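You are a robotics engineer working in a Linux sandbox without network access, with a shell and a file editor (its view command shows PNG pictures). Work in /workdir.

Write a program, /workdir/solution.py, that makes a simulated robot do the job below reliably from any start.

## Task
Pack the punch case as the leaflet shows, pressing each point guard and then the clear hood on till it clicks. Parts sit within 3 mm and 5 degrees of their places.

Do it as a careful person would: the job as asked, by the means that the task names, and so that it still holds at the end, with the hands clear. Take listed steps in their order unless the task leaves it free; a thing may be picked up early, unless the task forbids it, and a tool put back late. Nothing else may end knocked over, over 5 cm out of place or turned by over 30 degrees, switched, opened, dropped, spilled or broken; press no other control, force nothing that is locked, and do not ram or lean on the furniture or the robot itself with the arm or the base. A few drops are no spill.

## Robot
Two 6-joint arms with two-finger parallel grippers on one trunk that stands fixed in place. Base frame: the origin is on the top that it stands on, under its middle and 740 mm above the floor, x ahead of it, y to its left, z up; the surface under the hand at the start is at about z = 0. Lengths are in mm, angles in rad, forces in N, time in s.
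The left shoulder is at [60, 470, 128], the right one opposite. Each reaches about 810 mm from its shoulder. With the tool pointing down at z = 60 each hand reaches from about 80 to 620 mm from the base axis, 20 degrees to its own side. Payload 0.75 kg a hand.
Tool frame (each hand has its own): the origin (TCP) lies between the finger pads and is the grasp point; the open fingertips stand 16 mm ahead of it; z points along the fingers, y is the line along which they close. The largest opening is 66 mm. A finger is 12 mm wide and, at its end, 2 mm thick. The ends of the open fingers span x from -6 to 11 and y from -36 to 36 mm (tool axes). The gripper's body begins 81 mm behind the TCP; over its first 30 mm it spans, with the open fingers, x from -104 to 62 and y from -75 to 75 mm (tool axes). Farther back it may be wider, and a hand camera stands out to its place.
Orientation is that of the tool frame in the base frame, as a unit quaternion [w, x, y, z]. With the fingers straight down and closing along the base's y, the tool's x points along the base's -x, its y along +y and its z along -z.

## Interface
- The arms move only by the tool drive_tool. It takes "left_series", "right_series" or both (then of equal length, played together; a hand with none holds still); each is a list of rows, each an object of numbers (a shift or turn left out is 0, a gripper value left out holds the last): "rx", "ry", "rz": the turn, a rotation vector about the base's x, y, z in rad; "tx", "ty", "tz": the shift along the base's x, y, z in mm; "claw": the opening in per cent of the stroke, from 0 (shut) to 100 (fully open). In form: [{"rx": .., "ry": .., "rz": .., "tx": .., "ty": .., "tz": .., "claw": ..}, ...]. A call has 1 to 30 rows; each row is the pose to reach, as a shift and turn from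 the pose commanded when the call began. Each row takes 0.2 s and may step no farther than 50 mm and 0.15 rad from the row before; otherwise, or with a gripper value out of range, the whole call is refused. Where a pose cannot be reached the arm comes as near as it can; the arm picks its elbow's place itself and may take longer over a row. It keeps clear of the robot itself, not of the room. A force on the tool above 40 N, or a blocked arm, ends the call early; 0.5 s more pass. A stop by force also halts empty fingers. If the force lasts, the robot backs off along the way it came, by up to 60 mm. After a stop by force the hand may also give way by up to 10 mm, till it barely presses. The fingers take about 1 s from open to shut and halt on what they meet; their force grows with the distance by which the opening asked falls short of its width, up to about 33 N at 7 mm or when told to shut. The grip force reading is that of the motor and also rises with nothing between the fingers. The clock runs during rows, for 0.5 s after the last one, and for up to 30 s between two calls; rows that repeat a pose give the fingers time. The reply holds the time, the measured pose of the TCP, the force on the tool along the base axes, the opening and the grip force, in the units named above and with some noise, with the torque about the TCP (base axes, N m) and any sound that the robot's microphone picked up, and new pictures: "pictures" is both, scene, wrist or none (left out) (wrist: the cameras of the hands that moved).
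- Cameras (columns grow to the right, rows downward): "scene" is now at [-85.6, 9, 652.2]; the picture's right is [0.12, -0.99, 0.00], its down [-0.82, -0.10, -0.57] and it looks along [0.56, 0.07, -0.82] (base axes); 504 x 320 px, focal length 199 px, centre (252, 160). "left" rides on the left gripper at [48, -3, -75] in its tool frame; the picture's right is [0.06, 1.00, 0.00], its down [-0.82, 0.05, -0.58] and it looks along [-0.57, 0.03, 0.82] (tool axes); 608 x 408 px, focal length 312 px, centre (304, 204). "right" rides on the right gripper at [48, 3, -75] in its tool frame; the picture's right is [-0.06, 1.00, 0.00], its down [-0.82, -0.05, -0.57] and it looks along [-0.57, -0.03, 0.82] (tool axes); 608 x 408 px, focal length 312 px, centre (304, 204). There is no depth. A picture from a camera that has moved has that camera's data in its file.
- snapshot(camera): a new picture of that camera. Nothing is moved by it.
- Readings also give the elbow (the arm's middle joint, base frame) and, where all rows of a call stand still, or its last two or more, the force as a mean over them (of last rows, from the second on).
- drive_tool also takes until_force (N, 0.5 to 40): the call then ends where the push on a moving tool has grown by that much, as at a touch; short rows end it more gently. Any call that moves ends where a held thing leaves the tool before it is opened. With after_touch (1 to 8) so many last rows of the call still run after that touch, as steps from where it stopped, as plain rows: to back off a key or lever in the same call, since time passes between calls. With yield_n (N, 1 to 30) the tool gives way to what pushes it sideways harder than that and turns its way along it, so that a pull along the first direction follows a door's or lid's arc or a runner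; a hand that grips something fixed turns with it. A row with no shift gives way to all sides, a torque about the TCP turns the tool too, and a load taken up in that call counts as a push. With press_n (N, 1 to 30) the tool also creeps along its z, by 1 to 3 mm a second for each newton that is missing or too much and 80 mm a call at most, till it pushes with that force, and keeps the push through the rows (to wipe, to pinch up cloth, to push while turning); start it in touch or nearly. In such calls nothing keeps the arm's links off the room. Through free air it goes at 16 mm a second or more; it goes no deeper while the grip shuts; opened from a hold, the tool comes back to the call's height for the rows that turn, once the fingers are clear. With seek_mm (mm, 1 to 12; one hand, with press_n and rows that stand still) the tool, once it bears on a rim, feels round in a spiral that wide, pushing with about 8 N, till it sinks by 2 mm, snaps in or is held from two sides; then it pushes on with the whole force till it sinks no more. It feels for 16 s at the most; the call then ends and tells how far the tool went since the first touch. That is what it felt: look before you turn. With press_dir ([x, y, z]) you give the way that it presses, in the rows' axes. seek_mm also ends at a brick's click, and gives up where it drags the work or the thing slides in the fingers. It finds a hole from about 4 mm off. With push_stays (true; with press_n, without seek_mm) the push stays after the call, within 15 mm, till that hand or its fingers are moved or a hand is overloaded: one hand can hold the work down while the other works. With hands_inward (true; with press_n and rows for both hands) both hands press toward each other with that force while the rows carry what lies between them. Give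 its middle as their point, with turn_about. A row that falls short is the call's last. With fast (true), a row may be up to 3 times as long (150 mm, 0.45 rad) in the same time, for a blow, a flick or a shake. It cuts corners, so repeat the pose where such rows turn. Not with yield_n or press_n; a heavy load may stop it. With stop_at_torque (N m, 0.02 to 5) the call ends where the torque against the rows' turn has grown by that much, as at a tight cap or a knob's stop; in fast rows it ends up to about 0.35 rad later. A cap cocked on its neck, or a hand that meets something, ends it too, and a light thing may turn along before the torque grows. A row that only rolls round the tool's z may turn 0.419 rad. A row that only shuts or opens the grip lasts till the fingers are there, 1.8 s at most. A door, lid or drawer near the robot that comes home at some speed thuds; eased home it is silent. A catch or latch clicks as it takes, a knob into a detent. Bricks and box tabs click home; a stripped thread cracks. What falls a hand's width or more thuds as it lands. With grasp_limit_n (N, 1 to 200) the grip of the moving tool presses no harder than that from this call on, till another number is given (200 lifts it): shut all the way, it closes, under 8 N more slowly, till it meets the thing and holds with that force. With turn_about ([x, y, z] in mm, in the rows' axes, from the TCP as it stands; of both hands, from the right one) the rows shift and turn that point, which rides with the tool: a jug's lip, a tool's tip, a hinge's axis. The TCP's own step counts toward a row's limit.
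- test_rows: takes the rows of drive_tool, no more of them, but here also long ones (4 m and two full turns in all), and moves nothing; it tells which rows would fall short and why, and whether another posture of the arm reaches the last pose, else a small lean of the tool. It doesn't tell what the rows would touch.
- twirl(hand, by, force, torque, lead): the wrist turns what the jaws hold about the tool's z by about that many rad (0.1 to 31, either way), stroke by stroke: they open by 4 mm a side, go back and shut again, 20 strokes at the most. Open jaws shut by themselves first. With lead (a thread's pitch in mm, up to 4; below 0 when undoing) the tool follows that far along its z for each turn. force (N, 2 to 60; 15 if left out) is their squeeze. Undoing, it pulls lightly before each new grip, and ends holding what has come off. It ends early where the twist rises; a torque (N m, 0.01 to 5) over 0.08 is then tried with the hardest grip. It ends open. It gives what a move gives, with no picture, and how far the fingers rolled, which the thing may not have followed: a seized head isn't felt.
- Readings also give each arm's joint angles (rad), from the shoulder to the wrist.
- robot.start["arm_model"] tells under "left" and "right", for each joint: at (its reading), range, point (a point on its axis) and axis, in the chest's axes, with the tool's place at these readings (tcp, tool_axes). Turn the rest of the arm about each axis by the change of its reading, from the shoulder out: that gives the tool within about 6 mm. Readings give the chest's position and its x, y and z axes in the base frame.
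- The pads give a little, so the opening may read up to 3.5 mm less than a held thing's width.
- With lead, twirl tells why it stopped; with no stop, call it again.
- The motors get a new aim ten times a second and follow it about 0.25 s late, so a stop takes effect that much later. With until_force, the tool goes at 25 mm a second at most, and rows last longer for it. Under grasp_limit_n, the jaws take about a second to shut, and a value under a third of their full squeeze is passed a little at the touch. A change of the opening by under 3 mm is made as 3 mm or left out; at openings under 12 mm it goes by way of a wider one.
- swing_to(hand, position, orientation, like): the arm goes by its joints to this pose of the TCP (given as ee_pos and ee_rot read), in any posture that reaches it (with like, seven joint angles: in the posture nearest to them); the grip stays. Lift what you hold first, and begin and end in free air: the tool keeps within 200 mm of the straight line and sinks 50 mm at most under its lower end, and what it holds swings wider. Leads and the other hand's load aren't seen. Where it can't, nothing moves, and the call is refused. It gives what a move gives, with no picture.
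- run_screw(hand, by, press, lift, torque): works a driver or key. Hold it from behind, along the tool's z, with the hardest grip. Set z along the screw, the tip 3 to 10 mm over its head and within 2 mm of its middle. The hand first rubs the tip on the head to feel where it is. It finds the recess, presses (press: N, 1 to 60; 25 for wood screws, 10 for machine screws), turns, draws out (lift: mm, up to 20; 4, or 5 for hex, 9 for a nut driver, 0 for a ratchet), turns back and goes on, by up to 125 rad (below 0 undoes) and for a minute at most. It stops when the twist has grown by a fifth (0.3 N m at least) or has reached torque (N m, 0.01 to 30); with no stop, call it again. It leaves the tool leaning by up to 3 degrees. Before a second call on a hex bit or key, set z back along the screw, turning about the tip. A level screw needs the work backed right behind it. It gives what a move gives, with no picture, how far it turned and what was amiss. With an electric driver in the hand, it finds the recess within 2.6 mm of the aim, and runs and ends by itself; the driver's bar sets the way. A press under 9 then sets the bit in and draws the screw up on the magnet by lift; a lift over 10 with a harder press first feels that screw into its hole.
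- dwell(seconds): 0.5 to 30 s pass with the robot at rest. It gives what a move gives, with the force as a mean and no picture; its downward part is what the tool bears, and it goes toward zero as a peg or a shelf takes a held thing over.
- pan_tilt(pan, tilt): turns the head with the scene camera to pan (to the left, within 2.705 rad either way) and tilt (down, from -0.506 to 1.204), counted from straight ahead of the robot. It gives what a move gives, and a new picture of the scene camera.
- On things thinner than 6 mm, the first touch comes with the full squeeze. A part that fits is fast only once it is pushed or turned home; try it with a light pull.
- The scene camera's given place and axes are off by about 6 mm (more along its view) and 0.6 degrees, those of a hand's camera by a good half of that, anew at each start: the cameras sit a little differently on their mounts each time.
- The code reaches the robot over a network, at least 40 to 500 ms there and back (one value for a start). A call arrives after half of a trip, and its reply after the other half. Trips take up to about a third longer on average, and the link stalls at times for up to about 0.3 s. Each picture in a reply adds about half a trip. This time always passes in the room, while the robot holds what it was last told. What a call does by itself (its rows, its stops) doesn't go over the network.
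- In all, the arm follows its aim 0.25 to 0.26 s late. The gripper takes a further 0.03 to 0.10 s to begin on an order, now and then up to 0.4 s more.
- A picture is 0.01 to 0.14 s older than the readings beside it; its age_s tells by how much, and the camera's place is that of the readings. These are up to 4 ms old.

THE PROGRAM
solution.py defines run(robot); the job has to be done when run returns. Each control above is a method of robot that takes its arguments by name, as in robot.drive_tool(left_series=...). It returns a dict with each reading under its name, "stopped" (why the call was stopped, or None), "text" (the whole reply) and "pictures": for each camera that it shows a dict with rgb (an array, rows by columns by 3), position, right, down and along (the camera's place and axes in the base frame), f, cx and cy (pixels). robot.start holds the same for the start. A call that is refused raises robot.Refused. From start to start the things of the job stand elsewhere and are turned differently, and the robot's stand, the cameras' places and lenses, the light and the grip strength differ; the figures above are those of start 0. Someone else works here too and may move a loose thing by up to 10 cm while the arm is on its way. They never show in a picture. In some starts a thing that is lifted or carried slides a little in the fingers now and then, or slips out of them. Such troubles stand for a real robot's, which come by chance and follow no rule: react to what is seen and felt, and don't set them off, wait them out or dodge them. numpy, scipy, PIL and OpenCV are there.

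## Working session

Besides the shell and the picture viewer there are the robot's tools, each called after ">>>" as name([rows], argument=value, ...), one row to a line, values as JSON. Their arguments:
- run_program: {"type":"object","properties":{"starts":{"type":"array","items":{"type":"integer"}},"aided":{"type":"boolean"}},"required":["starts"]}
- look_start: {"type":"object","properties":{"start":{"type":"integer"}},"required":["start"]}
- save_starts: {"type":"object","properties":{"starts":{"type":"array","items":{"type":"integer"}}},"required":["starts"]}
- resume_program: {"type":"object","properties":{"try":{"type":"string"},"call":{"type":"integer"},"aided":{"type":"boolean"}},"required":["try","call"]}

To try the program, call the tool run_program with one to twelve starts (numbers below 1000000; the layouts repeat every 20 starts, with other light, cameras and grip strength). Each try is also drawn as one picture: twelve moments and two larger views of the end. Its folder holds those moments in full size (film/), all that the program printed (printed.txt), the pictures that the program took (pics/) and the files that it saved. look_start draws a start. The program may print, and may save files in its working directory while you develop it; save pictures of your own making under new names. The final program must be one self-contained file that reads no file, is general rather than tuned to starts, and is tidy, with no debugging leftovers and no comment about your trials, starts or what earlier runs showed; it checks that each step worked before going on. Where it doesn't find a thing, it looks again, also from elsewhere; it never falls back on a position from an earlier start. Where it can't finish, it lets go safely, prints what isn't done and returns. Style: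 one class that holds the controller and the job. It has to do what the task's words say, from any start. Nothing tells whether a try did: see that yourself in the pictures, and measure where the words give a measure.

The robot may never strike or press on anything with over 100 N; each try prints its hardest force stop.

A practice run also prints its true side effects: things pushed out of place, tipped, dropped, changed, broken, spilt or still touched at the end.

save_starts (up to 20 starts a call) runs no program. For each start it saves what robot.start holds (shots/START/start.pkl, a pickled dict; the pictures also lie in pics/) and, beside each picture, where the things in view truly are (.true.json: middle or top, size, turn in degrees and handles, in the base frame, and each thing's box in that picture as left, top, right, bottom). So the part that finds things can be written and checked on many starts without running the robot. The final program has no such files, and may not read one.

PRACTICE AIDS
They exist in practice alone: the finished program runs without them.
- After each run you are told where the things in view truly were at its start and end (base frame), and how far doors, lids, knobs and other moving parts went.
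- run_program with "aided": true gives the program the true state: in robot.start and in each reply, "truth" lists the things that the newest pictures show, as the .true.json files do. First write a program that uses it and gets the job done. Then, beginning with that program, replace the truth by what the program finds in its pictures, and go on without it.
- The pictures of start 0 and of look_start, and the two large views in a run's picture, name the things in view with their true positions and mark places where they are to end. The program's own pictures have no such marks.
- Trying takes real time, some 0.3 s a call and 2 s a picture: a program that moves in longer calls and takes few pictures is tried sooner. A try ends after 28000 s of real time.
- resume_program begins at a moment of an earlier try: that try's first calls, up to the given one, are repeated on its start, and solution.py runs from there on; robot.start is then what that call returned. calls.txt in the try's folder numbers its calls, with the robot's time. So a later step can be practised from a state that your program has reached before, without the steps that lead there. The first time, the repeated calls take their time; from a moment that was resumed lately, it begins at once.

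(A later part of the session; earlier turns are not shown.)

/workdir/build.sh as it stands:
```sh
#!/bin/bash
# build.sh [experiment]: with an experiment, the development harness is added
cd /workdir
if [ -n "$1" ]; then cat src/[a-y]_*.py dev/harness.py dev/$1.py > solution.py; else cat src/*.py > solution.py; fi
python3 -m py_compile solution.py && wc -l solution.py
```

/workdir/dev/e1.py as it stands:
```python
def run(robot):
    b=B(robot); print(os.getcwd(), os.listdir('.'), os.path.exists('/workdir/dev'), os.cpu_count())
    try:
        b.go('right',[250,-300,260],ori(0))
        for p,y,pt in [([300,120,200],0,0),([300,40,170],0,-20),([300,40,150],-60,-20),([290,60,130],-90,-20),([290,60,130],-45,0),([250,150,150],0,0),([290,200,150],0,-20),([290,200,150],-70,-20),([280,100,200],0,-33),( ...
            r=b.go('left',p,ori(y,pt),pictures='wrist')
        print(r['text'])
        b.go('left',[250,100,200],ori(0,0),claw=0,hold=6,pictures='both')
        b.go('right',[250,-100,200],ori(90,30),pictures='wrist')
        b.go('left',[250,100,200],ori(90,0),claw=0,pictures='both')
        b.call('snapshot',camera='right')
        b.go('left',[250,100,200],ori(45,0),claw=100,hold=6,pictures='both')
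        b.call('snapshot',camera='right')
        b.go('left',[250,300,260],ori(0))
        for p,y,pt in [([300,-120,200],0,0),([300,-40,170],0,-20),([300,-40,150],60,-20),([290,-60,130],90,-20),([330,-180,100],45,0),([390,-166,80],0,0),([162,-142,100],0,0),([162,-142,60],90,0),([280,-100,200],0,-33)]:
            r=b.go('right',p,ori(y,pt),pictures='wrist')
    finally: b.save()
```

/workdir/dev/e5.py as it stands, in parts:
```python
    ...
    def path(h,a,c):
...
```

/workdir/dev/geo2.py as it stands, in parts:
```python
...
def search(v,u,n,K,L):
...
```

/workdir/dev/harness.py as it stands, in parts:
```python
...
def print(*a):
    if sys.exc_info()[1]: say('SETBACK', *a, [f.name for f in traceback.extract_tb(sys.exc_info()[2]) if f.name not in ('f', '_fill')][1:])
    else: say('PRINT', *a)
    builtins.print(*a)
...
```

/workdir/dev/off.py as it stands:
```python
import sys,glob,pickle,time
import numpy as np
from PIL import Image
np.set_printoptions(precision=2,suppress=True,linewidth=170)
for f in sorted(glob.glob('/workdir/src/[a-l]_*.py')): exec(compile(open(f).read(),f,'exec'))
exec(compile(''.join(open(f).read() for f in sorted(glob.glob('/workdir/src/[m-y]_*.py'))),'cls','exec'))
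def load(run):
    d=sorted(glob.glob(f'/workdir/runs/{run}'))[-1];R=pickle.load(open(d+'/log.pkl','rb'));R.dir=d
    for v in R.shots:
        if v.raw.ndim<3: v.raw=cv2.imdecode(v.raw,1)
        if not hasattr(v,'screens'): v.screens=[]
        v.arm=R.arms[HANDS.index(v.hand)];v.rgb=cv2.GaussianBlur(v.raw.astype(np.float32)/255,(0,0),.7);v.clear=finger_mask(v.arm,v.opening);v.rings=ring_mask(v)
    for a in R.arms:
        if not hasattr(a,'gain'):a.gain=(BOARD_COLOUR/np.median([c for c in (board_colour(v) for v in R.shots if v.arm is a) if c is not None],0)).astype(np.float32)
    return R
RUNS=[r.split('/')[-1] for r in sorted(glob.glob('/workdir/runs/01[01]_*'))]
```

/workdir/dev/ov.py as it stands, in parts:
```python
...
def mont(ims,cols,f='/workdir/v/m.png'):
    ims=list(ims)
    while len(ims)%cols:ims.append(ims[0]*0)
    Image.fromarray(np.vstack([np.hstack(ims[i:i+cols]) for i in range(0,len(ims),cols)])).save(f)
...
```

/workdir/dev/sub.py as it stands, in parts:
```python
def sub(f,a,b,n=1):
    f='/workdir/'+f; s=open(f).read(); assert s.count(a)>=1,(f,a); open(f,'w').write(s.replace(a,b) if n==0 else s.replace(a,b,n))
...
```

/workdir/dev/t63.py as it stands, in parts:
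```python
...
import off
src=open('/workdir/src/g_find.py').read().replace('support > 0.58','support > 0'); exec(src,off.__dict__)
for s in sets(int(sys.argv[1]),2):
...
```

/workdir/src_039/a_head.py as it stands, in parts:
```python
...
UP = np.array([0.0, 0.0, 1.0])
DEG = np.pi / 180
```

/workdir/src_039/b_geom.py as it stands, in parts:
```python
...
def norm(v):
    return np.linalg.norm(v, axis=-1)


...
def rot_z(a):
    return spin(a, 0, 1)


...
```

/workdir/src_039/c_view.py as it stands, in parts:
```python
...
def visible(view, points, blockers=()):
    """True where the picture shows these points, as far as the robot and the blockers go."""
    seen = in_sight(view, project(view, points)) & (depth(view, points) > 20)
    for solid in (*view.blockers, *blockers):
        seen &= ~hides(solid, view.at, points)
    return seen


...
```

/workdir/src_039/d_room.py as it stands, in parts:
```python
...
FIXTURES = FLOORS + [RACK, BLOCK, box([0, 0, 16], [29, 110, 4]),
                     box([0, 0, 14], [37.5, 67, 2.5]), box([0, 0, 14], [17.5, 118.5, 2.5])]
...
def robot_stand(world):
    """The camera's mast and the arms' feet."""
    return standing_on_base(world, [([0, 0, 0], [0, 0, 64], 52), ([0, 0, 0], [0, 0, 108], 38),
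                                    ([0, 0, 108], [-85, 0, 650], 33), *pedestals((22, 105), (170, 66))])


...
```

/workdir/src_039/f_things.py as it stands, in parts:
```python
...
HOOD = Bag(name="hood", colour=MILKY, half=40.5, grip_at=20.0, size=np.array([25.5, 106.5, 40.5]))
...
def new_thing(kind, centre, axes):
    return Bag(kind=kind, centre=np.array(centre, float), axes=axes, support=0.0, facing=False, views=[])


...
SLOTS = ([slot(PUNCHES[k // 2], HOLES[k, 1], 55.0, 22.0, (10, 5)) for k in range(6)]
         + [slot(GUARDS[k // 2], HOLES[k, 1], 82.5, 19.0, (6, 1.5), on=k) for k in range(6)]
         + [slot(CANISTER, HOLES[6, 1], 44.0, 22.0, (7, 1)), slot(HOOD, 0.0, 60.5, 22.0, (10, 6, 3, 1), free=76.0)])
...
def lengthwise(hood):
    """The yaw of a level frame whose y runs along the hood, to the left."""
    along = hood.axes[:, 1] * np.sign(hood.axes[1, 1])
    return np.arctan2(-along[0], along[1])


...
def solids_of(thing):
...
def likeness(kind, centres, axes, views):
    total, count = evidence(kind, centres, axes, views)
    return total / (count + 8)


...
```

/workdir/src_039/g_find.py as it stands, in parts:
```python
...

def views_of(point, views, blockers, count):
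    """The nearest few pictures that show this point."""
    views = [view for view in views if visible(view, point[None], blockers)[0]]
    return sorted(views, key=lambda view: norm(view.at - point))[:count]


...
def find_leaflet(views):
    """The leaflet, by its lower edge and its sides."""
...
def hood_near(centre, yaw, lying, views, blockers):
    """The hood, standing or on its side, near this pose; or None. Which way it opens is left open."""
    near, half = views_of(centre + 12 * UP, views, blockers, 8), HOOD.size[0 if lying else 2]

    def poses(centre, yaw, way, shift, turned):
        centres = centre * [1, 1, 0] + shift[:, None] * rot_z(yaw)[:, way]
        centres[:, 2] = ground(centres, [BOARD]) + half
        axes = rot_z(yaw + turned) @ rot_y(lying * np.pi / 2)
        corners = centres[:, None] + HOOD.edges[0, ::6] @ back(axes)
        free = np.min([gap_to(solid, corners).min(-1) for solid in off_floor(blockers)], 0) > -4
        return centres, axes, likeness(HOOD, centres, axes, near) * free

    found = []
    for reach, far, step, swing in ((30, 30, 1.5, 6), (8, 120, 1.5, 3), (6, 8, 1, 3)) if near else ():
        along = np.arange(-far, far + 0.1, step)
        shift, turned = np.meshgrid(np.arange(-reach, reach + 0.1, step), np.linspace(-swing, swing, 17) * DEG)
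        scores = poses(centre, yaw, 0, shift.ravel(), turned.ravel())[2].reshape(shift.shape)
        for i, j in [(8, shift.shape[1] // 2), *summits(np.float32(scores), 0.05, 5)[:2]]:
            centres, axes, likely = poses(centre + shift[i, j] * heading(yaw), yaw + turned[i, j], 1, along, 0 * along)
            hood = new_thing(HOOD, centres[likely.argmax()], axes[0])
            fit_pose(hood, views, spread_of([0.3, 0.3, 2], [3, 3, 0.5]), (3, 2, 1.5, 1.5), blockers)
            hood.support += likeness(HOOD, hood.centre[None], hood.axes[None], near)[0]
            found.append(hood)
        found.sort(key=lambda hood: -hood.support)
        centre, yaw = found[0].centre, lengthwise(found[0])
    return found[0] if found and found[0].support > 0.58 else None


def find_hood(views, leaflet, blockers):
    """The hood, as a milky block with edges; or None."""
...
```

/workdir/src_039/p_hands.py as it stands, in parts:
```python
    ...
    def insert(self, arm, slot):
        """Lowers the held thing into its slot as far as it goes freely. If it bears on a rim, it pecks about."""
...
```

View /workdir/v/m.png

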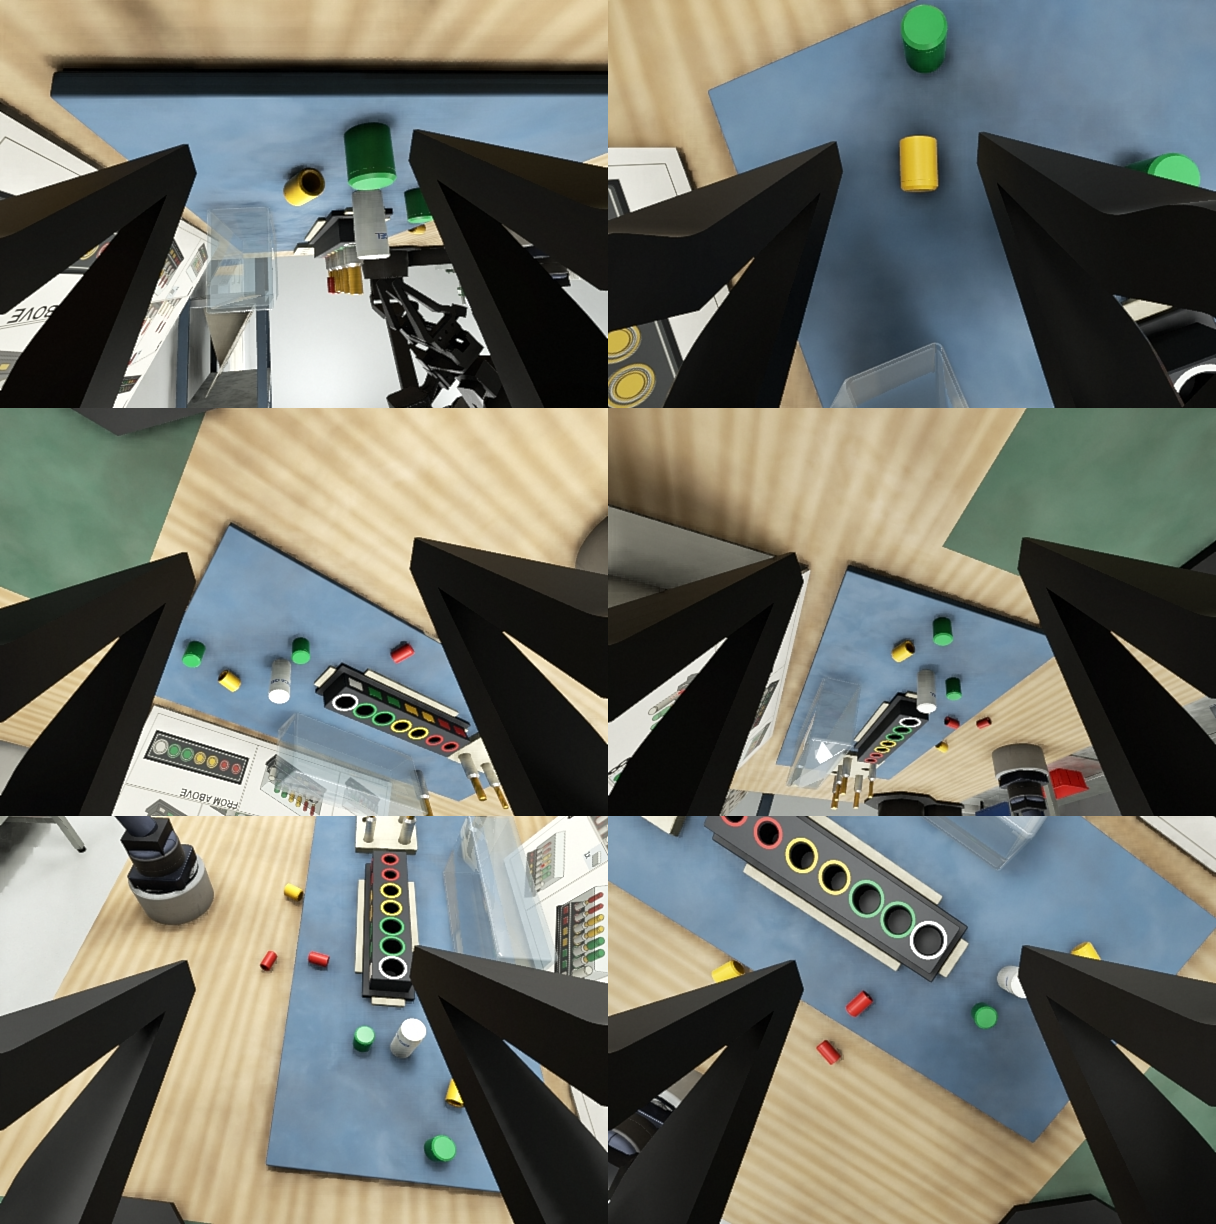

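```bash
cd /workdir; sed -n 140,278p src/f_things.py; cat src/e_colour.py; cat dev/ov.py | head -40
```

```text
    """Points on the outline of things of one kind, their normals, which count, and the colour inside."""
    if kind in (HOOD, LEAFLET):
        points, one, two = (edges @ back(axes) for edges in kind.edges)
        points = points + centre[..., None, :]
        normals = unit(cross(cross(one, two), points - eye))
        if kind is LEAFLET:
            upper, outward = np.ones(points.shape[:-1], bool), one + two + axes[..., None, :, 0]
        else:
            upper = np.maximum(one[..., 2], two[..., 2]) > 0.72
            outward = one * (one[..., 2:] < 0.72) + two * (two[..., 2:] < 0.72)
        normals *= np.sign((normals * outward).sum(-1, keepdims=True))
        shows = [((eye - points) * face).sum(-1) > 0 for face in (one, two)]
        colours = np.where(upper.reshape(-1, upper.shape[-1])[0] & (kind is HOOD), MILKY, WHITE)
        return points, normals, upper | (shows[0] != shows[1]), colours
    found = []
    for radius, half, at, rim, colour in kind.pieces:
        points, normals, counts = cylinder_outline(eye, centre + at * axes[..., 2], axes[..., 2], radius, half, rim)
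        found.append((points, normals, counts & (OUTLINE_END * at >= 0), np.full(len(OUTLINE_END), colour)))
    return [np.concatenate(some, axis) for some, axis in zip(zip(*found), (-2, -2, -1, 0))]


def steps_in(inner, outer, colours):
    """How much the picture falls off from inner to outer colours, on the outline of these colours."""
    fall = inner - outer
    return np.where(colours == WHITE, norm(fall) / 1.7, (fall * TINTS[colours]).sum(-1))


def evidence(kind, centres, axes, views):
    """For each of many poses of a thing, how many points of its outline stand out, and how many could."""
    total, count = 0.0, 0
    for view in views:
        points, normals, counts, colours = outline(kind, centres, axes, view.at)
        width = max(1.6, 1.5 * depth(view, np.mean(centres, 0)) / view.f)
        pixels = [project(view, points + way * width * normals) for way in (-1, 1)]
        inner, outer = (balanced(view, some) for some in pixels)
        score = np.clip(steps_in(inner, outer, colours) / np.where(colours < WHITE, 0.22, 0.1), -1, 1)
        score *= np.where(colours == kind.colour, shares(inner)[..., kind.colour], 0.4)
        counts = counts & in_sight(view, pixels[0]) & in_sight(view, pixels[1])
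        counts &= sample(view.rings, (pixels[0] + pixels[1]) / 2) < 128
        total, count = total + (score * counts).sum(-1), count + counts.sum(-1)
    return total, count


def likeness(kind, centres, axes, views):
    total, count = evidence(kind, centres, axes, views)
    return total / (count + 8)


def cover(kind, centres, axes, views):
    """For each of many poses of a part, how much more of its colour than of others its first piece covers."""
    radius, half, at, rim, colour = kind.pieces[0]
    middles, total = centres + at * axes[..., 2], 0.0
    for view in views:
        middle = project(view, middles)[:, None]
        spokes = project(view, cylinder_outline(view.at, middles, axes[..., 2], radius, half, rim)[0]) - middle
        spokes = np.take_along_axis(spokes, np.arctan2(spokes[..., 1], spokes[..., 0]).argsort(1)[..., None], 1)
        chords = np.roll(spokes, 1, 1) - np.roll(spokes, -1, 1)
        areas = (chords[..., 0] * spokes[..., 1] - chords[..., 1] * spokes[..., 0]) / 4
        rgb = view.rgb * view.arm.gain
        light = np.clip(rgb.max(-1) / 0.3, 0.2, 1)
        votes = (2 * shares(rgb / np.maximum(light, 0.4)[..., None])[..., colour] - 1) * light * (view.clear > 250)
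        votes = np.mean([sample(np.float32(votes), middle + np.sqrt(k / 8) * spokes) for k in (1, 3, 5, 7)], 0)
        total = total + (votes * areas).sum(1) * (depth(view, middles.mean(0)) / view.f) ** 2
    return total / (4 * radius * half)


def fit_pose(thing, views, spread, reaches, blockers):
    """Fits a thing's pose to its outlines, given the covariance of its turn and place.

    Its support becomes the share of the outline that is found where it belongs.
    """
    centre0, axes0, prior = thing.centre, thing.axes, np.linalg.inv(spread)
    thing.support, thing.sought, thing.spread = 0.0, 0, spread
    for reach in reaches:
        rows = [np.zeros((0, 12))]
        for view in views:
            points, normals, counts, colours = outline(thing.kind, thing.centre, thing.axes, view.at)
            counts = counts & visible(view, points, blockers)
            points, normals, colours = points[counts], normals[counts], colours[counts]
            pixel = depth(view, points)[:, None] / view.f
            span = np.ceil(max(reach * view.f / norm(thing.centre - view.at), 2))
            offsets = np.arange(-span - 1, span + 1.01, 0.5)
            lines = project(view, points[:, None] + normals[:, None] * (offsets * pixel)[..., None])
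            rgb = balanced(view, lines)
            response = steps_in(rgb[:, :-4], rgb[:, 4:], colours[:, None])
            shift, height = peaks(response * (1 - 0.4 * (offsets[2:-2] / span) ** 2), offsets[2:-2])
            found = np.clip(height / np.where(colours < WHITE, 0.06, 0.03) - 0.4, 0, 1)
            if thing.kind.colour < WHITE:
                beyond = balanced(view, project(view, points + normals * np.maximum(3.5, 3 * pixel)))
                found *= 1 - 0.7 * shares(beyond)[:, thing.kind.colour] * (colours < WHITE)
            edges = points + normals * shift[:, None] * pixel
            plain = in_sight(view, lines).all(1) & (sample(view.rings, project(view, edges)) < 128)
            rows.append(np.c_[edges, points, normals, pixel, found, colours][plain])
        rows = np.vstack(rows)
        if len(rows) < 8:
            return thing
        edges, normals, pixel, found = rows[:, :3], rows[:, 6:9], rows[:, 9], rows[:, 10]
        local, noise = (rows[:, 3:6] - thing.centre) @ thing.axes, np.hypot(0.5 * pixel, 0.25)
        trust = found * np.where(rows[:, 11] == thing.kind.colour, 1, 0.3)
        for _ in range(4):
            levers = local @ thing.axes.T
            miss = ((edges - thing.centre - levers) * normals).sum(1)
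            slope = np.c_[cross(levers, normals), normals]
            width = np.maximum(noise, 0.3 * reach)
            weight = 0.25 * trust / (width ** 2 + miss ** 2)
            thing.spread = np.linalg.inv(slope.T * weight @ slope + prior)
            away = np.r_[turn_of(thing.axes @ axes0.T), thing.centre - centre0]
            step = thing.spread @ (slope.T * weight @ miss - prior @ away)
            thing.axes, thing.centre = turn(step[:3]) @ thing.axes, thing.centre + step[3:]
        thing.support = (found * np.exp(-0.5 * (miss / (1.5 * noise)) ** 2)).sum() / (len(rows) + 4)
        thing.sought = len(rows)
    return thing


def spread_of(turns, shifts, axes=np.eye(3)):
    """A covariance from the doubts in turn (degrees) about, and shift along, each of these axes."""
    both = np.kron(np.eye(2), axes)
    return both @ np.diag(np.r_[np.ones(3) * turns * DEG, np.ones(3) * shifts] ** 2) @ both.T


def hollowness(guard, views, blockers):
    """How clearly a bore shows in a guard's lower end and in its upper end.

    Also gives for each end how well the pictures show it; 1 is well enough.
    """
    kind, ring = guard.kind, heading(np.arange(24) * np.pi / 12) @ guard.axes.T
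    shifts = np.stack(grid(*[np.arange(-1.5, 1.6, 0.5)] * 2), -1)[:, None] @ guard.axes[:, :2].T
    bore, shown = np.zeros(2), np.zeros(2)
    for end, way in enumerate((-1, 1)):
        middle = guard.centre + way * kind.half * guard.axes[:, 2]
        for view in views:
            facing = way * unit(view.at - middle) @ guard.axes[:, 2]
            if facing > 0.3 and visible(view, middle + (kind.radius - 2) * ring, blockers).mean() > 0.85:
                rings = np.array([middle + shifts + (kind.radius - inset) * ring for inset in (4.4, 2.3)])
                inner, rim = np.maximum(balanced(view, project(view, rings)) @ (TINTS[kind.colour] + 0.5), 0) + 0.04
                weight = (facing * kind.radius * view.f / norm(view.at - middle) / 7) ** 2
                bore[end] += weight * np.percentile(np.log(rim / inner), 12, axis=1).max()
                shown[end] += weight
    return bore / np.maximum(shown, 1e-6), shown


# ---------------------------------------------------------------- colours

RED, YELLOW, GREEN, WHITE, MILKY = range(5)
BOARD_COLOUR = np.array([0.33, 0.44, 0.56])
# Sums of red, green and blue that are greater inside a thing of each colour than round it.
TINTS = np.array([[1, -1, 0], [0.5, 0.5, -1], [-0.9, 1.8, -0.9], [0, 0, 0], [0, 0, 1]], np.float32)


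def board_colour(view):
    """The board's colour in a picture; None if too little of it shows."""
    points = np.stack(grid(np.r_[-100:-45:9, 50:145:12], np.arange(-280, 285, 12.0), [BOARD_TOP]), -1)
    rgb = sample(view.rgb, project(view, points))[visible(view, points)]
    rgb = rgb[rgb[:, 2] > 1.08 * rgb[:, 0]]
    return np.median(rgb, 0) if len(rgb) > 25 else None


def balanced(view, pixels):
    return sample(view.rgb, pixels) * view.arm.gain


def shares(rgb):
    """How surely each of these balanced colours is red, yellow or gold, green, white, and milky."""
    r, g, b = np.moveaxis(rgb, -1, 0)
    most = np.maximum(np.maximum(r, g), b)
    u, v = (r - g) / (most + 0.05), (g - b) / (most + 0.05)
    red = np.minimum((u - 0.12) / 0.25, (0.35 - v) / 0.15)
    yellow = np.minimum((v - 0.2) / 0.15, (u + 0.25) / 0.1)
    green = np.minimum((-u - 0.24) / 0.15, (v - 0.08) / 0.15)
    white = np.min([(0.15 - np.abs(v + 0.04)) / 0.06, (0.16 - np.abs(u + 0.05)) / 0.05, (most - 0.2) / 0.1], 0)
    milky = np.min([(r / (b + 0.01) - 0.6) / 0.04, (-v - 0.02) / 0.04, (b - 0.45) / 0.12], 0)
    return np.clip(np.stack([red, yellow, green, white, milky], -1), 0, 1)
from off import *
def draw(im,v,P,col=(255,0,255),closed=False,s=1,o=(0,0)):
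    P=np.asarray(P,float)
    if closed:P=np.vstack([P,P[:1]])
    for a,b in zip(P[:-1],P[1:]):
        Q=a+(b-a)*np.linspace(0,1,3)[:,None]
        if (depth(v,Q)<10).any():continue
        px=(project(v,Q)-o+.5)*s-.5
        if np.abs(px).max()<1e4:cv2.polylines(im,[np.rint(px*16).astype(np.int32)],False,col,1,cv2.LINE_AA,4)
def dots(im,px,col=(255,0,255),s=1,o=(0,0),r=1):
    for p in (np.asarray(px).reshape(-1,2)-o+.5)*s-.5:
        if np.abs(p).max()<1e4:cv2.circle(im,tuple(np.rint(p*16).astype(int).tolist()),int(r*16),col,-1,cv2.LINE_AA,4)
def circ(c,r,n=24):return np.array(c)+r*heading(np.arange(n+1)*2*np.pi/n)
def mont(ims,cols,f='/workdir/v/m.png'):
    ims=list(ims)
    while len(ims)%cols:ims.append(ims[0]*0)
    Image.fromarray(np.vstack([np.hstack(ims[i:i+cols]) for i in range(0,len(ims),cols)])).save(f)
def crop(v,p,half=40,s=3):
    c=np.rint(project(v,p)).astype(int);o=c-half
    im=np.pad(v.raw,((half*3,half*3),(half*3,half*3),(0,0)))
    o=np.clip(o,-3*half,np.array([608,408])+half)
    im=im[o[1]+3*half:o[1]+5*half,o[0]+3*half:o[0]+5*half]
    return cv2.resize(im,None,fx=s,fy=s,interpolation=cv2.INTER_CUBIC),o
def label(im,t):
    im=np.ascontiguousarray(im);cv2.putText(im,str(t),(3,13),0,.45,(0,0,0),3);cv2.putText(im,str(t),(3,13),0,.45,(255,255,255),1);return im
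```

```bash
cd /workdir; cat > dev/t101.py <<'E'
from off import *
import off
R=load(sys.argv[1]);views=R.shots[:16]
leaflet=find_leaflet(views);blockers=FIXTURES+robot_stand(R.world)+solids_of(leaflet)
base=off.hood_near
def hn(c,yaw,lying,v,b):
    h=base(c,yaw,lying,v,b)
    print(c,'%.0f'%np.degrees(yaw),lying,'->',h and (h.centre,'yaw %.0f'%np.degrees(lengthwise(h)),'sup %.2f sought %d'%(h.support,h.sought),'like %.2f'%likeness(HOOD,h.centre[None],h.axes[None],views_of(c+12*UP,v,b,8))[0],len(views_of(c+12*UP,v,b,8))))
    return h
off.hood_near=hn
h=off.find_hood(views,leaflet,blockers);print(h.centre)
E
cd dev; python3 t101.py 039_start96
```

```text
[105.    4.   40.5] 0 False -> (array([105.23,   0.2 ,  51.75]), 'yaw -0', 'sup 0.79 sought 701', 'like 0.28', 8)
[ 201.  -161.    40.5] 2 False -> None
[111.    4.   25.5] 0 True -> None
[201.  373.   25.5] 2 True -> (array([197.86, 524.53,  25.48]), 'yaw 1', 'sup 0.94 sought 43', 'like 0.41', 1)
[197.86 524.53  25.48]
```

```bash
cd /workdir; cat > dev/t102.py <<'E'
from off import *
import off,re,json
run=sys.argv[1];R=load(run);k=int(run.split('start')[1])%20
txt=open('/workdir/truth.txt').read().split('--- ')[1:][k]
def pos(n):
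    m=re.search(n+r'\s*\[(.*?)\]',txt);return np.array(eval(m[1])) if m else None
true=pos('clear case hood')-pos('case foot')*[1,1,0]
tr=open(R.dir+'/trace.txt').read()
ns=[int(x) for x in re.findall(r'^(\d+) stock leaflet',tr,re.M)]
moved=[int(x) for x in re.findall(r'^(\d+) (?:SWING|MOVE hood)',tr,re.M)]+[99999]
base=off.hood_near
for n in [n for n in ns if n<moved[0]][:3]:
    views=[v for v in R.shots if v.n<=n][-16:]
    leaflet=find_leaflet(views);blockers=FIXTURES+robot_stand(R.world)+solids_of(leaflet);out=[]
    def hn(c,yaw,lying,v,b):
        h=base(c,yaw,lying,v,b)
        if h: out.append((round(float(norm(h.centre-true))),round(float(h.support),2),h.sought,int(lying),h.centre.round().tolist()))
        return h
    off.hood_near=hn;off.find_hood(views,leaflet,blockers)
    print(json.dumps([run,n,out]),flush=True)
E
cd dev; ls -d ../runs/03[03569]_start* | xargs -n1 basename > /tmp/runs.txt; wc -l /tmp/runs.txt; (cat /tmp/runs.txt | OMP_NUM_THREADS=1 xargs -P2 -n1 python3 t102.py > /tmp/hoods.txt 2>/tmp/hoods.err; echo done >> /tmp/hoods.err) 
```

```text
60 /tmp/runs.txt
```

```bash
cd /workdir; cat /tmp/hoods.err | tail -3; python3 - <<'E'
import json
rows=[json.loads(l) for l in open('/tmp/hoods.txt')]
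print(len(rows))
T=[];G=[]
for run,n,out in rows:
    good=[o for o in out if o[0]<8];bad=[o for o in out if o[0]>=8]
    if good: T.append(max(good,key=lambda o:o[1])[1:3])
    if bad or not good: print(run,n,'TRUE',[o[1:4] for o in good][:1],'OTHER',bad)
import numpy as np
T=np.array(T);print(np.percentile(T,[0,5,25,50],axis=0))
E
```

```text
done
93
030_start22 280 TRUE [] OTHER [[13, 0.58, 299, 0, [106.0, -13.0, 53.0]]]
030_start37 30 TRUE [[0.9, 768, 1]] OTHER [[21, 0.62, 663, 0, [110.0, 77.0, 53.0]]]
030_start33 525 TRUE [] OTHER [[351, 0.99, 224, 0, [121.0, 351.0, 40.0]], [371, 0.7, 252, 1, [126.0, 369.0, 25.0]]]
033_start57 31 TRUE [[0.93, 715, 1]] OTHER [[455, 0.67, 152, 1, [195.0, 526.0, 25.0]]]
035_start68 33 TRUE [[0.91, 604, 0]] OTHER [[202, 0.68, 68, 0, [294.0, -70.0, 40.0]]]
035_start68 683 TRUE [] OTHER [[63, 0.89, 335, 0, [117.0, -62.0, 52.0]]]
035_start77 30 TRUE [[0.93, 715, 1]] OTHER [[424, 0.74, 172, 1, [193.0, 494.0, 25.0]]]
035_start78 29 TRUE [[0.95, 606, 0]] OTHER [[352, 0.63, 183, 0, [177.0, 344.0, 40.0]]]
035_start78 410 TRUE [] OTHER [[278, 0.93, 549, 0, [-147.0, 117.0, 40.0]]]
035_start86 33 TRUE [[1.08, 384, 1]] OTHER [[21, 0.61, 363, 0, [119.0, 217.0, 53.0]], [21, 0.59, 363, 0, [119.0, 217.0, 53.0]]]
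035_start86 507 TRUE [[1.04, 256, 1]] OTHER [[19, 0.58, 237, 0, [121.0, 221.0, 52.0]]]
036_start63 543 TRUE [] OTHER [[259, 1.01, 465, 0, [-150.0, -39.0, 40.0]]]
036_start86 303 TRUE [] OTHER []
039_start108 78 TRUE [[0.89, 321, 0]] OTHER [[205, 0.63, 56, 0, [291.0, -86.0, 41.0]]]
039_start96 35 TRUE [[0.79, 701, 0]] OTHER [[533, 0.94, 43, 1, [198.0, 525.0, 25.0]]]
039_start96 313 TRUE [] OTHER [[24, 0.78, 360, 0, [108.0, -24.0, 52.0]]]
[[  0.77   199.    ]
 [  0.8325 263.75  ]
 [  0.88   379.5   ]
 [  0.95   507.    ]]
```

```bash
cd /workdir; cat > dev/t103.py <<'E'
from ov import *
import off
R=load('036_start86');views=[v for v in R.shots if v.n<=303][-16:]
leaflet=find_leaflet(views);blockers=FIXTURES+robot_stand(R.world)+solids_of(leaflet)+[s for k in range(7) for s in solids_of(new_thing(SLOTS[k].kind,SLOTS[k].centre,np.eye(3)))]
base=off.hood_near
def hn(c,yaw,lying,v,b):
    h=base(c,yaw,lying,v,b)
    print(c,'%.0f'%np.degrees(yaw),lying,'->',h and (h.centre,'yaw %.0f'%np.degrees(lengthwise(h)),'sup %.2f sought %d'%(h.support,h.sought)),len(views_of(c+12*UP,v,b,8)))
    return h
off.hood_near=hn
h=off.find_hood(views,leaflet,blockers)
hn(np.array([133,220,38.]),3*DEG,True,views,blockers)
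hn(np.array([118,212,53.]),3*DEG,False,views,blockers)
mont([cv2.resize(v.raw,None,fx=.5,fy=.5,interpolation=cv2.INTER_AREA) for v in views],4)
E
cd dev; python3 t103.py; cat > t104.py <<'E'
from off import *
import re
run=sys.argv[1];R=load(run);tr=open(R.dir+'/trace.txt').read();out=[]
leaflet=find_leaflet(R.shots[:16]);blockers=FIXTURES+robot_stand(R.world)+solids_of(leaflet)
for n,c,z,yaw in re.findall(r'^(\d+) hood \[(.*?)\] \[(.*?)\] yaw (\S+)',tr,re.M):
    c=np.array(c.split(),float);z=np.array(z.split(),float);views=[v for v in R.shots if v.n<=int(n)][-3:]
    h=hood_near(c,float(yaw)*DEG,abs(z[2])<.5,views,blockers);out.append(h and '%.2f/%d'%(h.support,h.sought))
print(run,*out)
E
grep -E "^03[69]" /tmp/runs.txt | OMP_NUM_THREADS=1 xargs -P2 -n1 python3 t104.py
```

```text
[108.  217.   40.5] -8 False -> None 0
[ 78.  133.   40.5] -60 False -> None 5
[129.  214.   25.5] 4 True -> None 0
[183.  154.   25.5] -90 True -> None 1
[133. 220.  38.] 3 True -> None 0
[118. 212.  53.] 3 False -> None 0
036_start68 1.12/297
036_start63 1.04/274 0.87/276
036_start80 1.05/229
036_start81 1.01/269
036_start82 1.22/208
036_start83 0.97/257 0.77/210
036_start84 1.25/251
036_start85 0.98/243 1.23/274 1.14/262 1.06/271
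036_start86
036_start87 1.22/265 1.11/240
036_start88 1.25/252
039_start101 1.27/229
036_start89 1.27/277 0.94/279
039_start102 1.04/301
039_start103 1.10/271 0.91/275
039_start106 0.99/261 1.23/260
039_start108 1.26/188
039_start112 0.97/296
039_start90 1.10/212 1.01/276
039_start91 1.25/213 1.34/278
039_start94 0.93/248 0.93/255 1.04/229 0.96/233
039_start96 1.13/292
039_start98 1.19/299 0.92/267
039_start99 0.93/217 1.06/269
```

View /workdir/v/m.png

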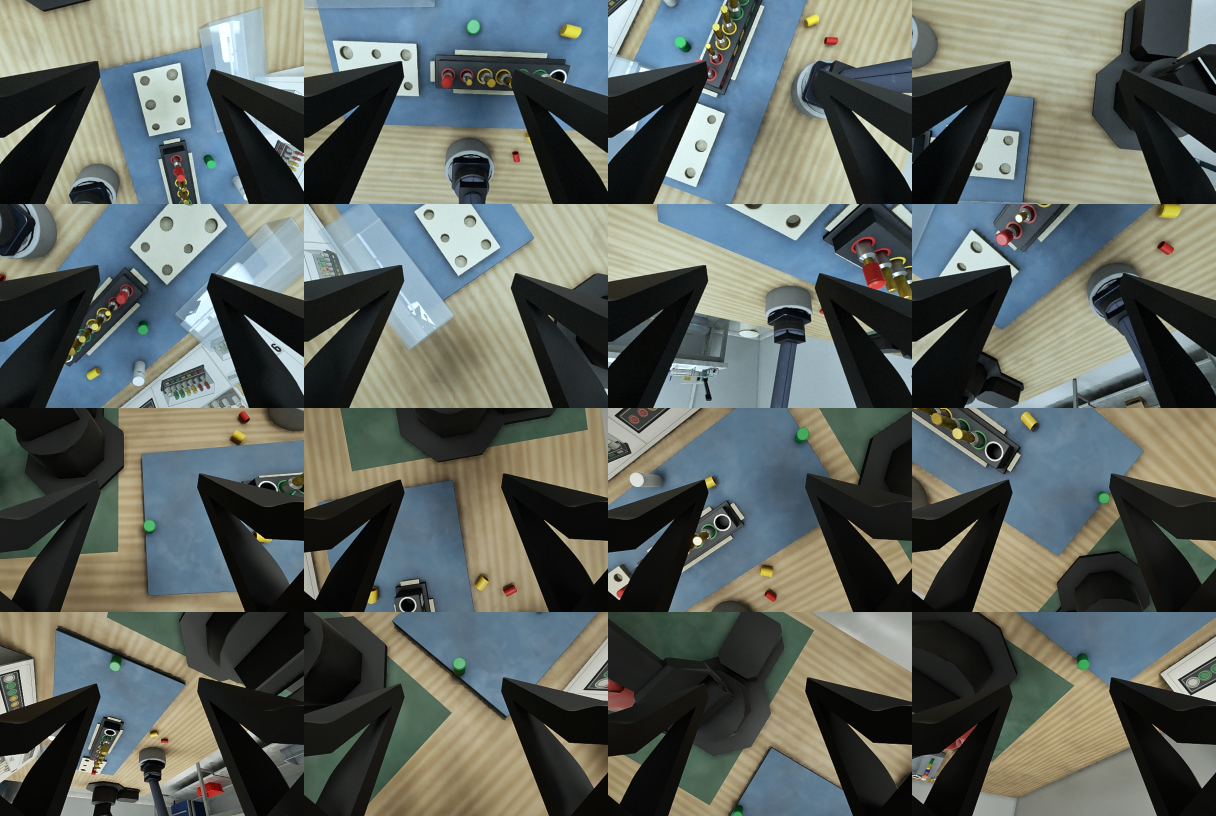

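```bash
cd /workdir; grep -n "def visible" -A14 src/c_view.py; grep -n "def in_sight" -A8 src/c_view.py; grep -n "screens" src/*.py
```

```text
30:def visible(view, points, blockers=()):
31-    """True where the picture shows these points, as far as the robot and the blockers go."""
32-    seen = in_sight(view, project(view, points)) & (depth(view, points) > 20)
33-    for solid in (*view.blockers, *blockers):
34-        seen &= ~hides(solid, view.at, points)
35-    return seen
36-
37-
38-def new_view(picture):
39-    rgb = cv2.GaussianBlur(picture["rgb"].astype(np.float32) / 255, (0, 0), 0.7)
40-    clear = np.pad(np.full(np.subtract(rgb.shape[:2], 2), 255, np.uint8), 1)
41-    return Bag(rgb=rgb, clear=clear, blockers=[], screens=[], f=picture["f"], at=np.array(picture["position"], float),
42-               centre=np.array([picture["cx"], picture["cy"]]) - 0.5,
43-               axes=Rotation.from_matrix(np.c_[picture["right"], picture["down"], picture["along"]]).as_matrix())
44-
25:def in_sight(view, pixels):
26-    """True where pixels lie in the picture and not behind the hand's own fingers."""
27-    return sample(view.clear, pixels) > 250
28-
29-
30-def visible(view, points, blockers=()):
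31-    """True where the picture shows these points, as far as the robot and the blockers go."""
32-    seen = in_sight(view, project(view, points)) & (depth(view, points) > 20)
33-    for solid in (*view.blockers, *blockers):
src/c_view.py:41:    return Bag(rgb=rgb, clear=clear, blockers=[], screens=[], f=picture["f"], at=np.array(picture["position"], float),
src/c_view.py:131:    for solid in view.blockers + view.screens:
src/n_look.py:22:        view.screens = [solid for thing in filter(None, things) for solid in solids_of(thing)]
src/n_look.py:92:        axes, screens = np.array([lens.axes for lens in lenses]), solids_of(self.hood) if self.hood else []
src/n_look.py:95:            return visible(view, cells, screens) * np.clip((330 / norm(cells - view.at)) ** 3, 0, 1)
```

```bash
cd /workdir; cat > /tmp/ed.py <<'E'
import sys; sys.path.insert(0,'/workdir/dev')
from sub import *
sub('src/g_find.py','''def views_of(point, views, blockers, count):
    """The nearest few pictures that show this point."""
    views = [view for view in views if visible(view, point[None], blockers)[0]]
    return sorted(views, key=lambda view: norm(view.at - point))[:count]
''','''def views_of(points, views, blockers, count):
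    """The nearest few pictures that show this point, or one of these."""
    views = [view for view in views if visible(view, np.atleast_2d(points), blockers).any()]
    return sorted(views, key=lambda view: np.mean(norm(view.at - points)))[:count]
''')
sub('src/g_find.py','''    near, half = views_of(centre + 12 * UP, views, blockers, 8), HOOD.size[0 if lying else 2]
''','''    spine = centre + 12 * UP + np.outer((-60, 0, 60), rot_z(yaw)[:, 1])
    near, half = views_of(spine, views, blockers, 8), HOOD.size[0 if lying else 2]
''')
sub('src/g_find.py','''            hood.support += likeness(HOOD, hood.centre[None], hood.axes[None], near)[0]
''','''            hood.support += likeness(HOOD, hood.centre[None], hood.axes[None], near)[0]
            hood.support *= min(hood.sought / 200, 1)
''')
E
python3 /tmp/ed.py; cd dev; cp /tmp/hoods.txt /tmp/hoods0.txt; cat /tmp/runs.txt | OMP_NUM_THREADS=1 xargs -P2 -n1 python3 t102.py > /tmp/hoods.txt 2>/tmp/hoods.err; tail -3 /tmp/hoods.err; cat > /tmp/sum.py <<'E'
import json
rows=[json.loads(l) for l in open('/tmp/hoods.txt')]
print(len(rows))
T=[];G=[]
for run,n,out in rows:
    good=[o for o in out if o[0]<8];bad=[o for o in out if o[0]>=8]
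    if good: T.append(max(good,key=lambda o:o[1])[:3])
    if bad or not good: print(run,n,'TRUE',[o[1:4] for o in good][:1],'OTHER',bad)
import numpy as np
T=np.array(T);print(np.percentile(T,[0,5,25,50,100],axis=0))
E
python3 /tmp/sum.py
```

```text
93
030_start37 30 TRUE [[0.97, 770, 1]] OTHER [[22, 0.6, 653, 0, [111.0, 67.0, 53.0]]]
030_start33 525 TRUE [] OTHER [[351, 1.02, 224, 0, [121.0, 351.0, 40.0]], [351, 1.05, 224, 0, [121.0, 351.0, 40.0]], [371, 0.63, 250, 1, [128.0, 369.0, 25.0]]]
033_start54 31 TRUE [[0.98, 699, 1]] OTHER [[18, 0.59, 634, 0, [95.0, -55.0, 53.0]]]
033_start57 31 TRUE [[0.94, 715, 1]] OTHER [[426, 0.59, 195, 1, [195.0, 496.0, 25.0]]]
035_start68 683 TRUE [] OTHER [[63, 0.92, 275, 0, [118.0, -62.0, 51.0]]]
035_start77 30 TRUE [[0.94, 715, 1]] OTHER [[424, 0.64, 172, 1, [193.0, 494.0, 25.0]]]
035_start78 410 TRUE [] OTHER [[279, 1.0, 508, 0, [-148.0, 118.0, 39.0]]]
035_start86 33 TRUE [[1.07, 384, 1]] OTHER [[21, 0.61, 363, 0, [119.0, 217.0, 53.0]], [21, 0.61, 362, 0, [119.0, 218.0, 53.0]]]
035_start86 507 TRUE [[1.01, 256, 1]] OTHER [[19, 0.62, 233, 0, [121.0, 218.0, 52.0]]]
036_start63 543 TRUE [] OTHER [[258, 1.0, 471, 0, [-150.0, -39.0, 40.0]]]
036_start86 303 TRUE [[0.99, 248, 1]] OTHER [[21, 0.83, 242, 0, [118.0, 212.0, 53.0]]]
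039_start106 367 TRUE [[1.2, 201, 1]] OTHER [[21, 0.74, 185, 0, [119.0, 217.0, 53.0]]]
039_start96 313 TRUE [] OTHER [[24, 0.79, 362, 0, [108.0, -24.0, 52.0]]]
[[1.0000e+00 7.4000e-01 2.0100e+02]
 [1.0000e+00 8.4000e-01 2.5535e+02]
 [1.0000e+00 8.9000e-01 3.7600e+02]
 [1.0000e+00 9.5000e-01 5.0350e+02]
 [3.0000e+00 1.3200e+00 8.8500e+02]]
```

```bash
cd /workdir/dev; grep -E "^039" /tmp/runs.txt | OMP_NUM_THREADS=1 xargs -P2 -n1 python3 t104.py | tr '\n' ';'; cd ..; echo; cp -r src src_040; ./build.sh x_all
```

```text
039_start101 1.27/229;039_start102 1.04/301;039_start103 1.10/271 0.91/275;039_start106 0.99/261 1.23/260;039_start108 1.19/188;039_start112 0.97/296;039_start90 1.10/212 1.01/276;039_start91 1.25/213 1.34/278;039_start96 1.13/292;039_start94 0.93/248 0.93/255 1.04/229 0.96/233;039_start98 1.19/299 0.92/267;039_start99 0.93/217 1.06/269;
2553 solution.py
```

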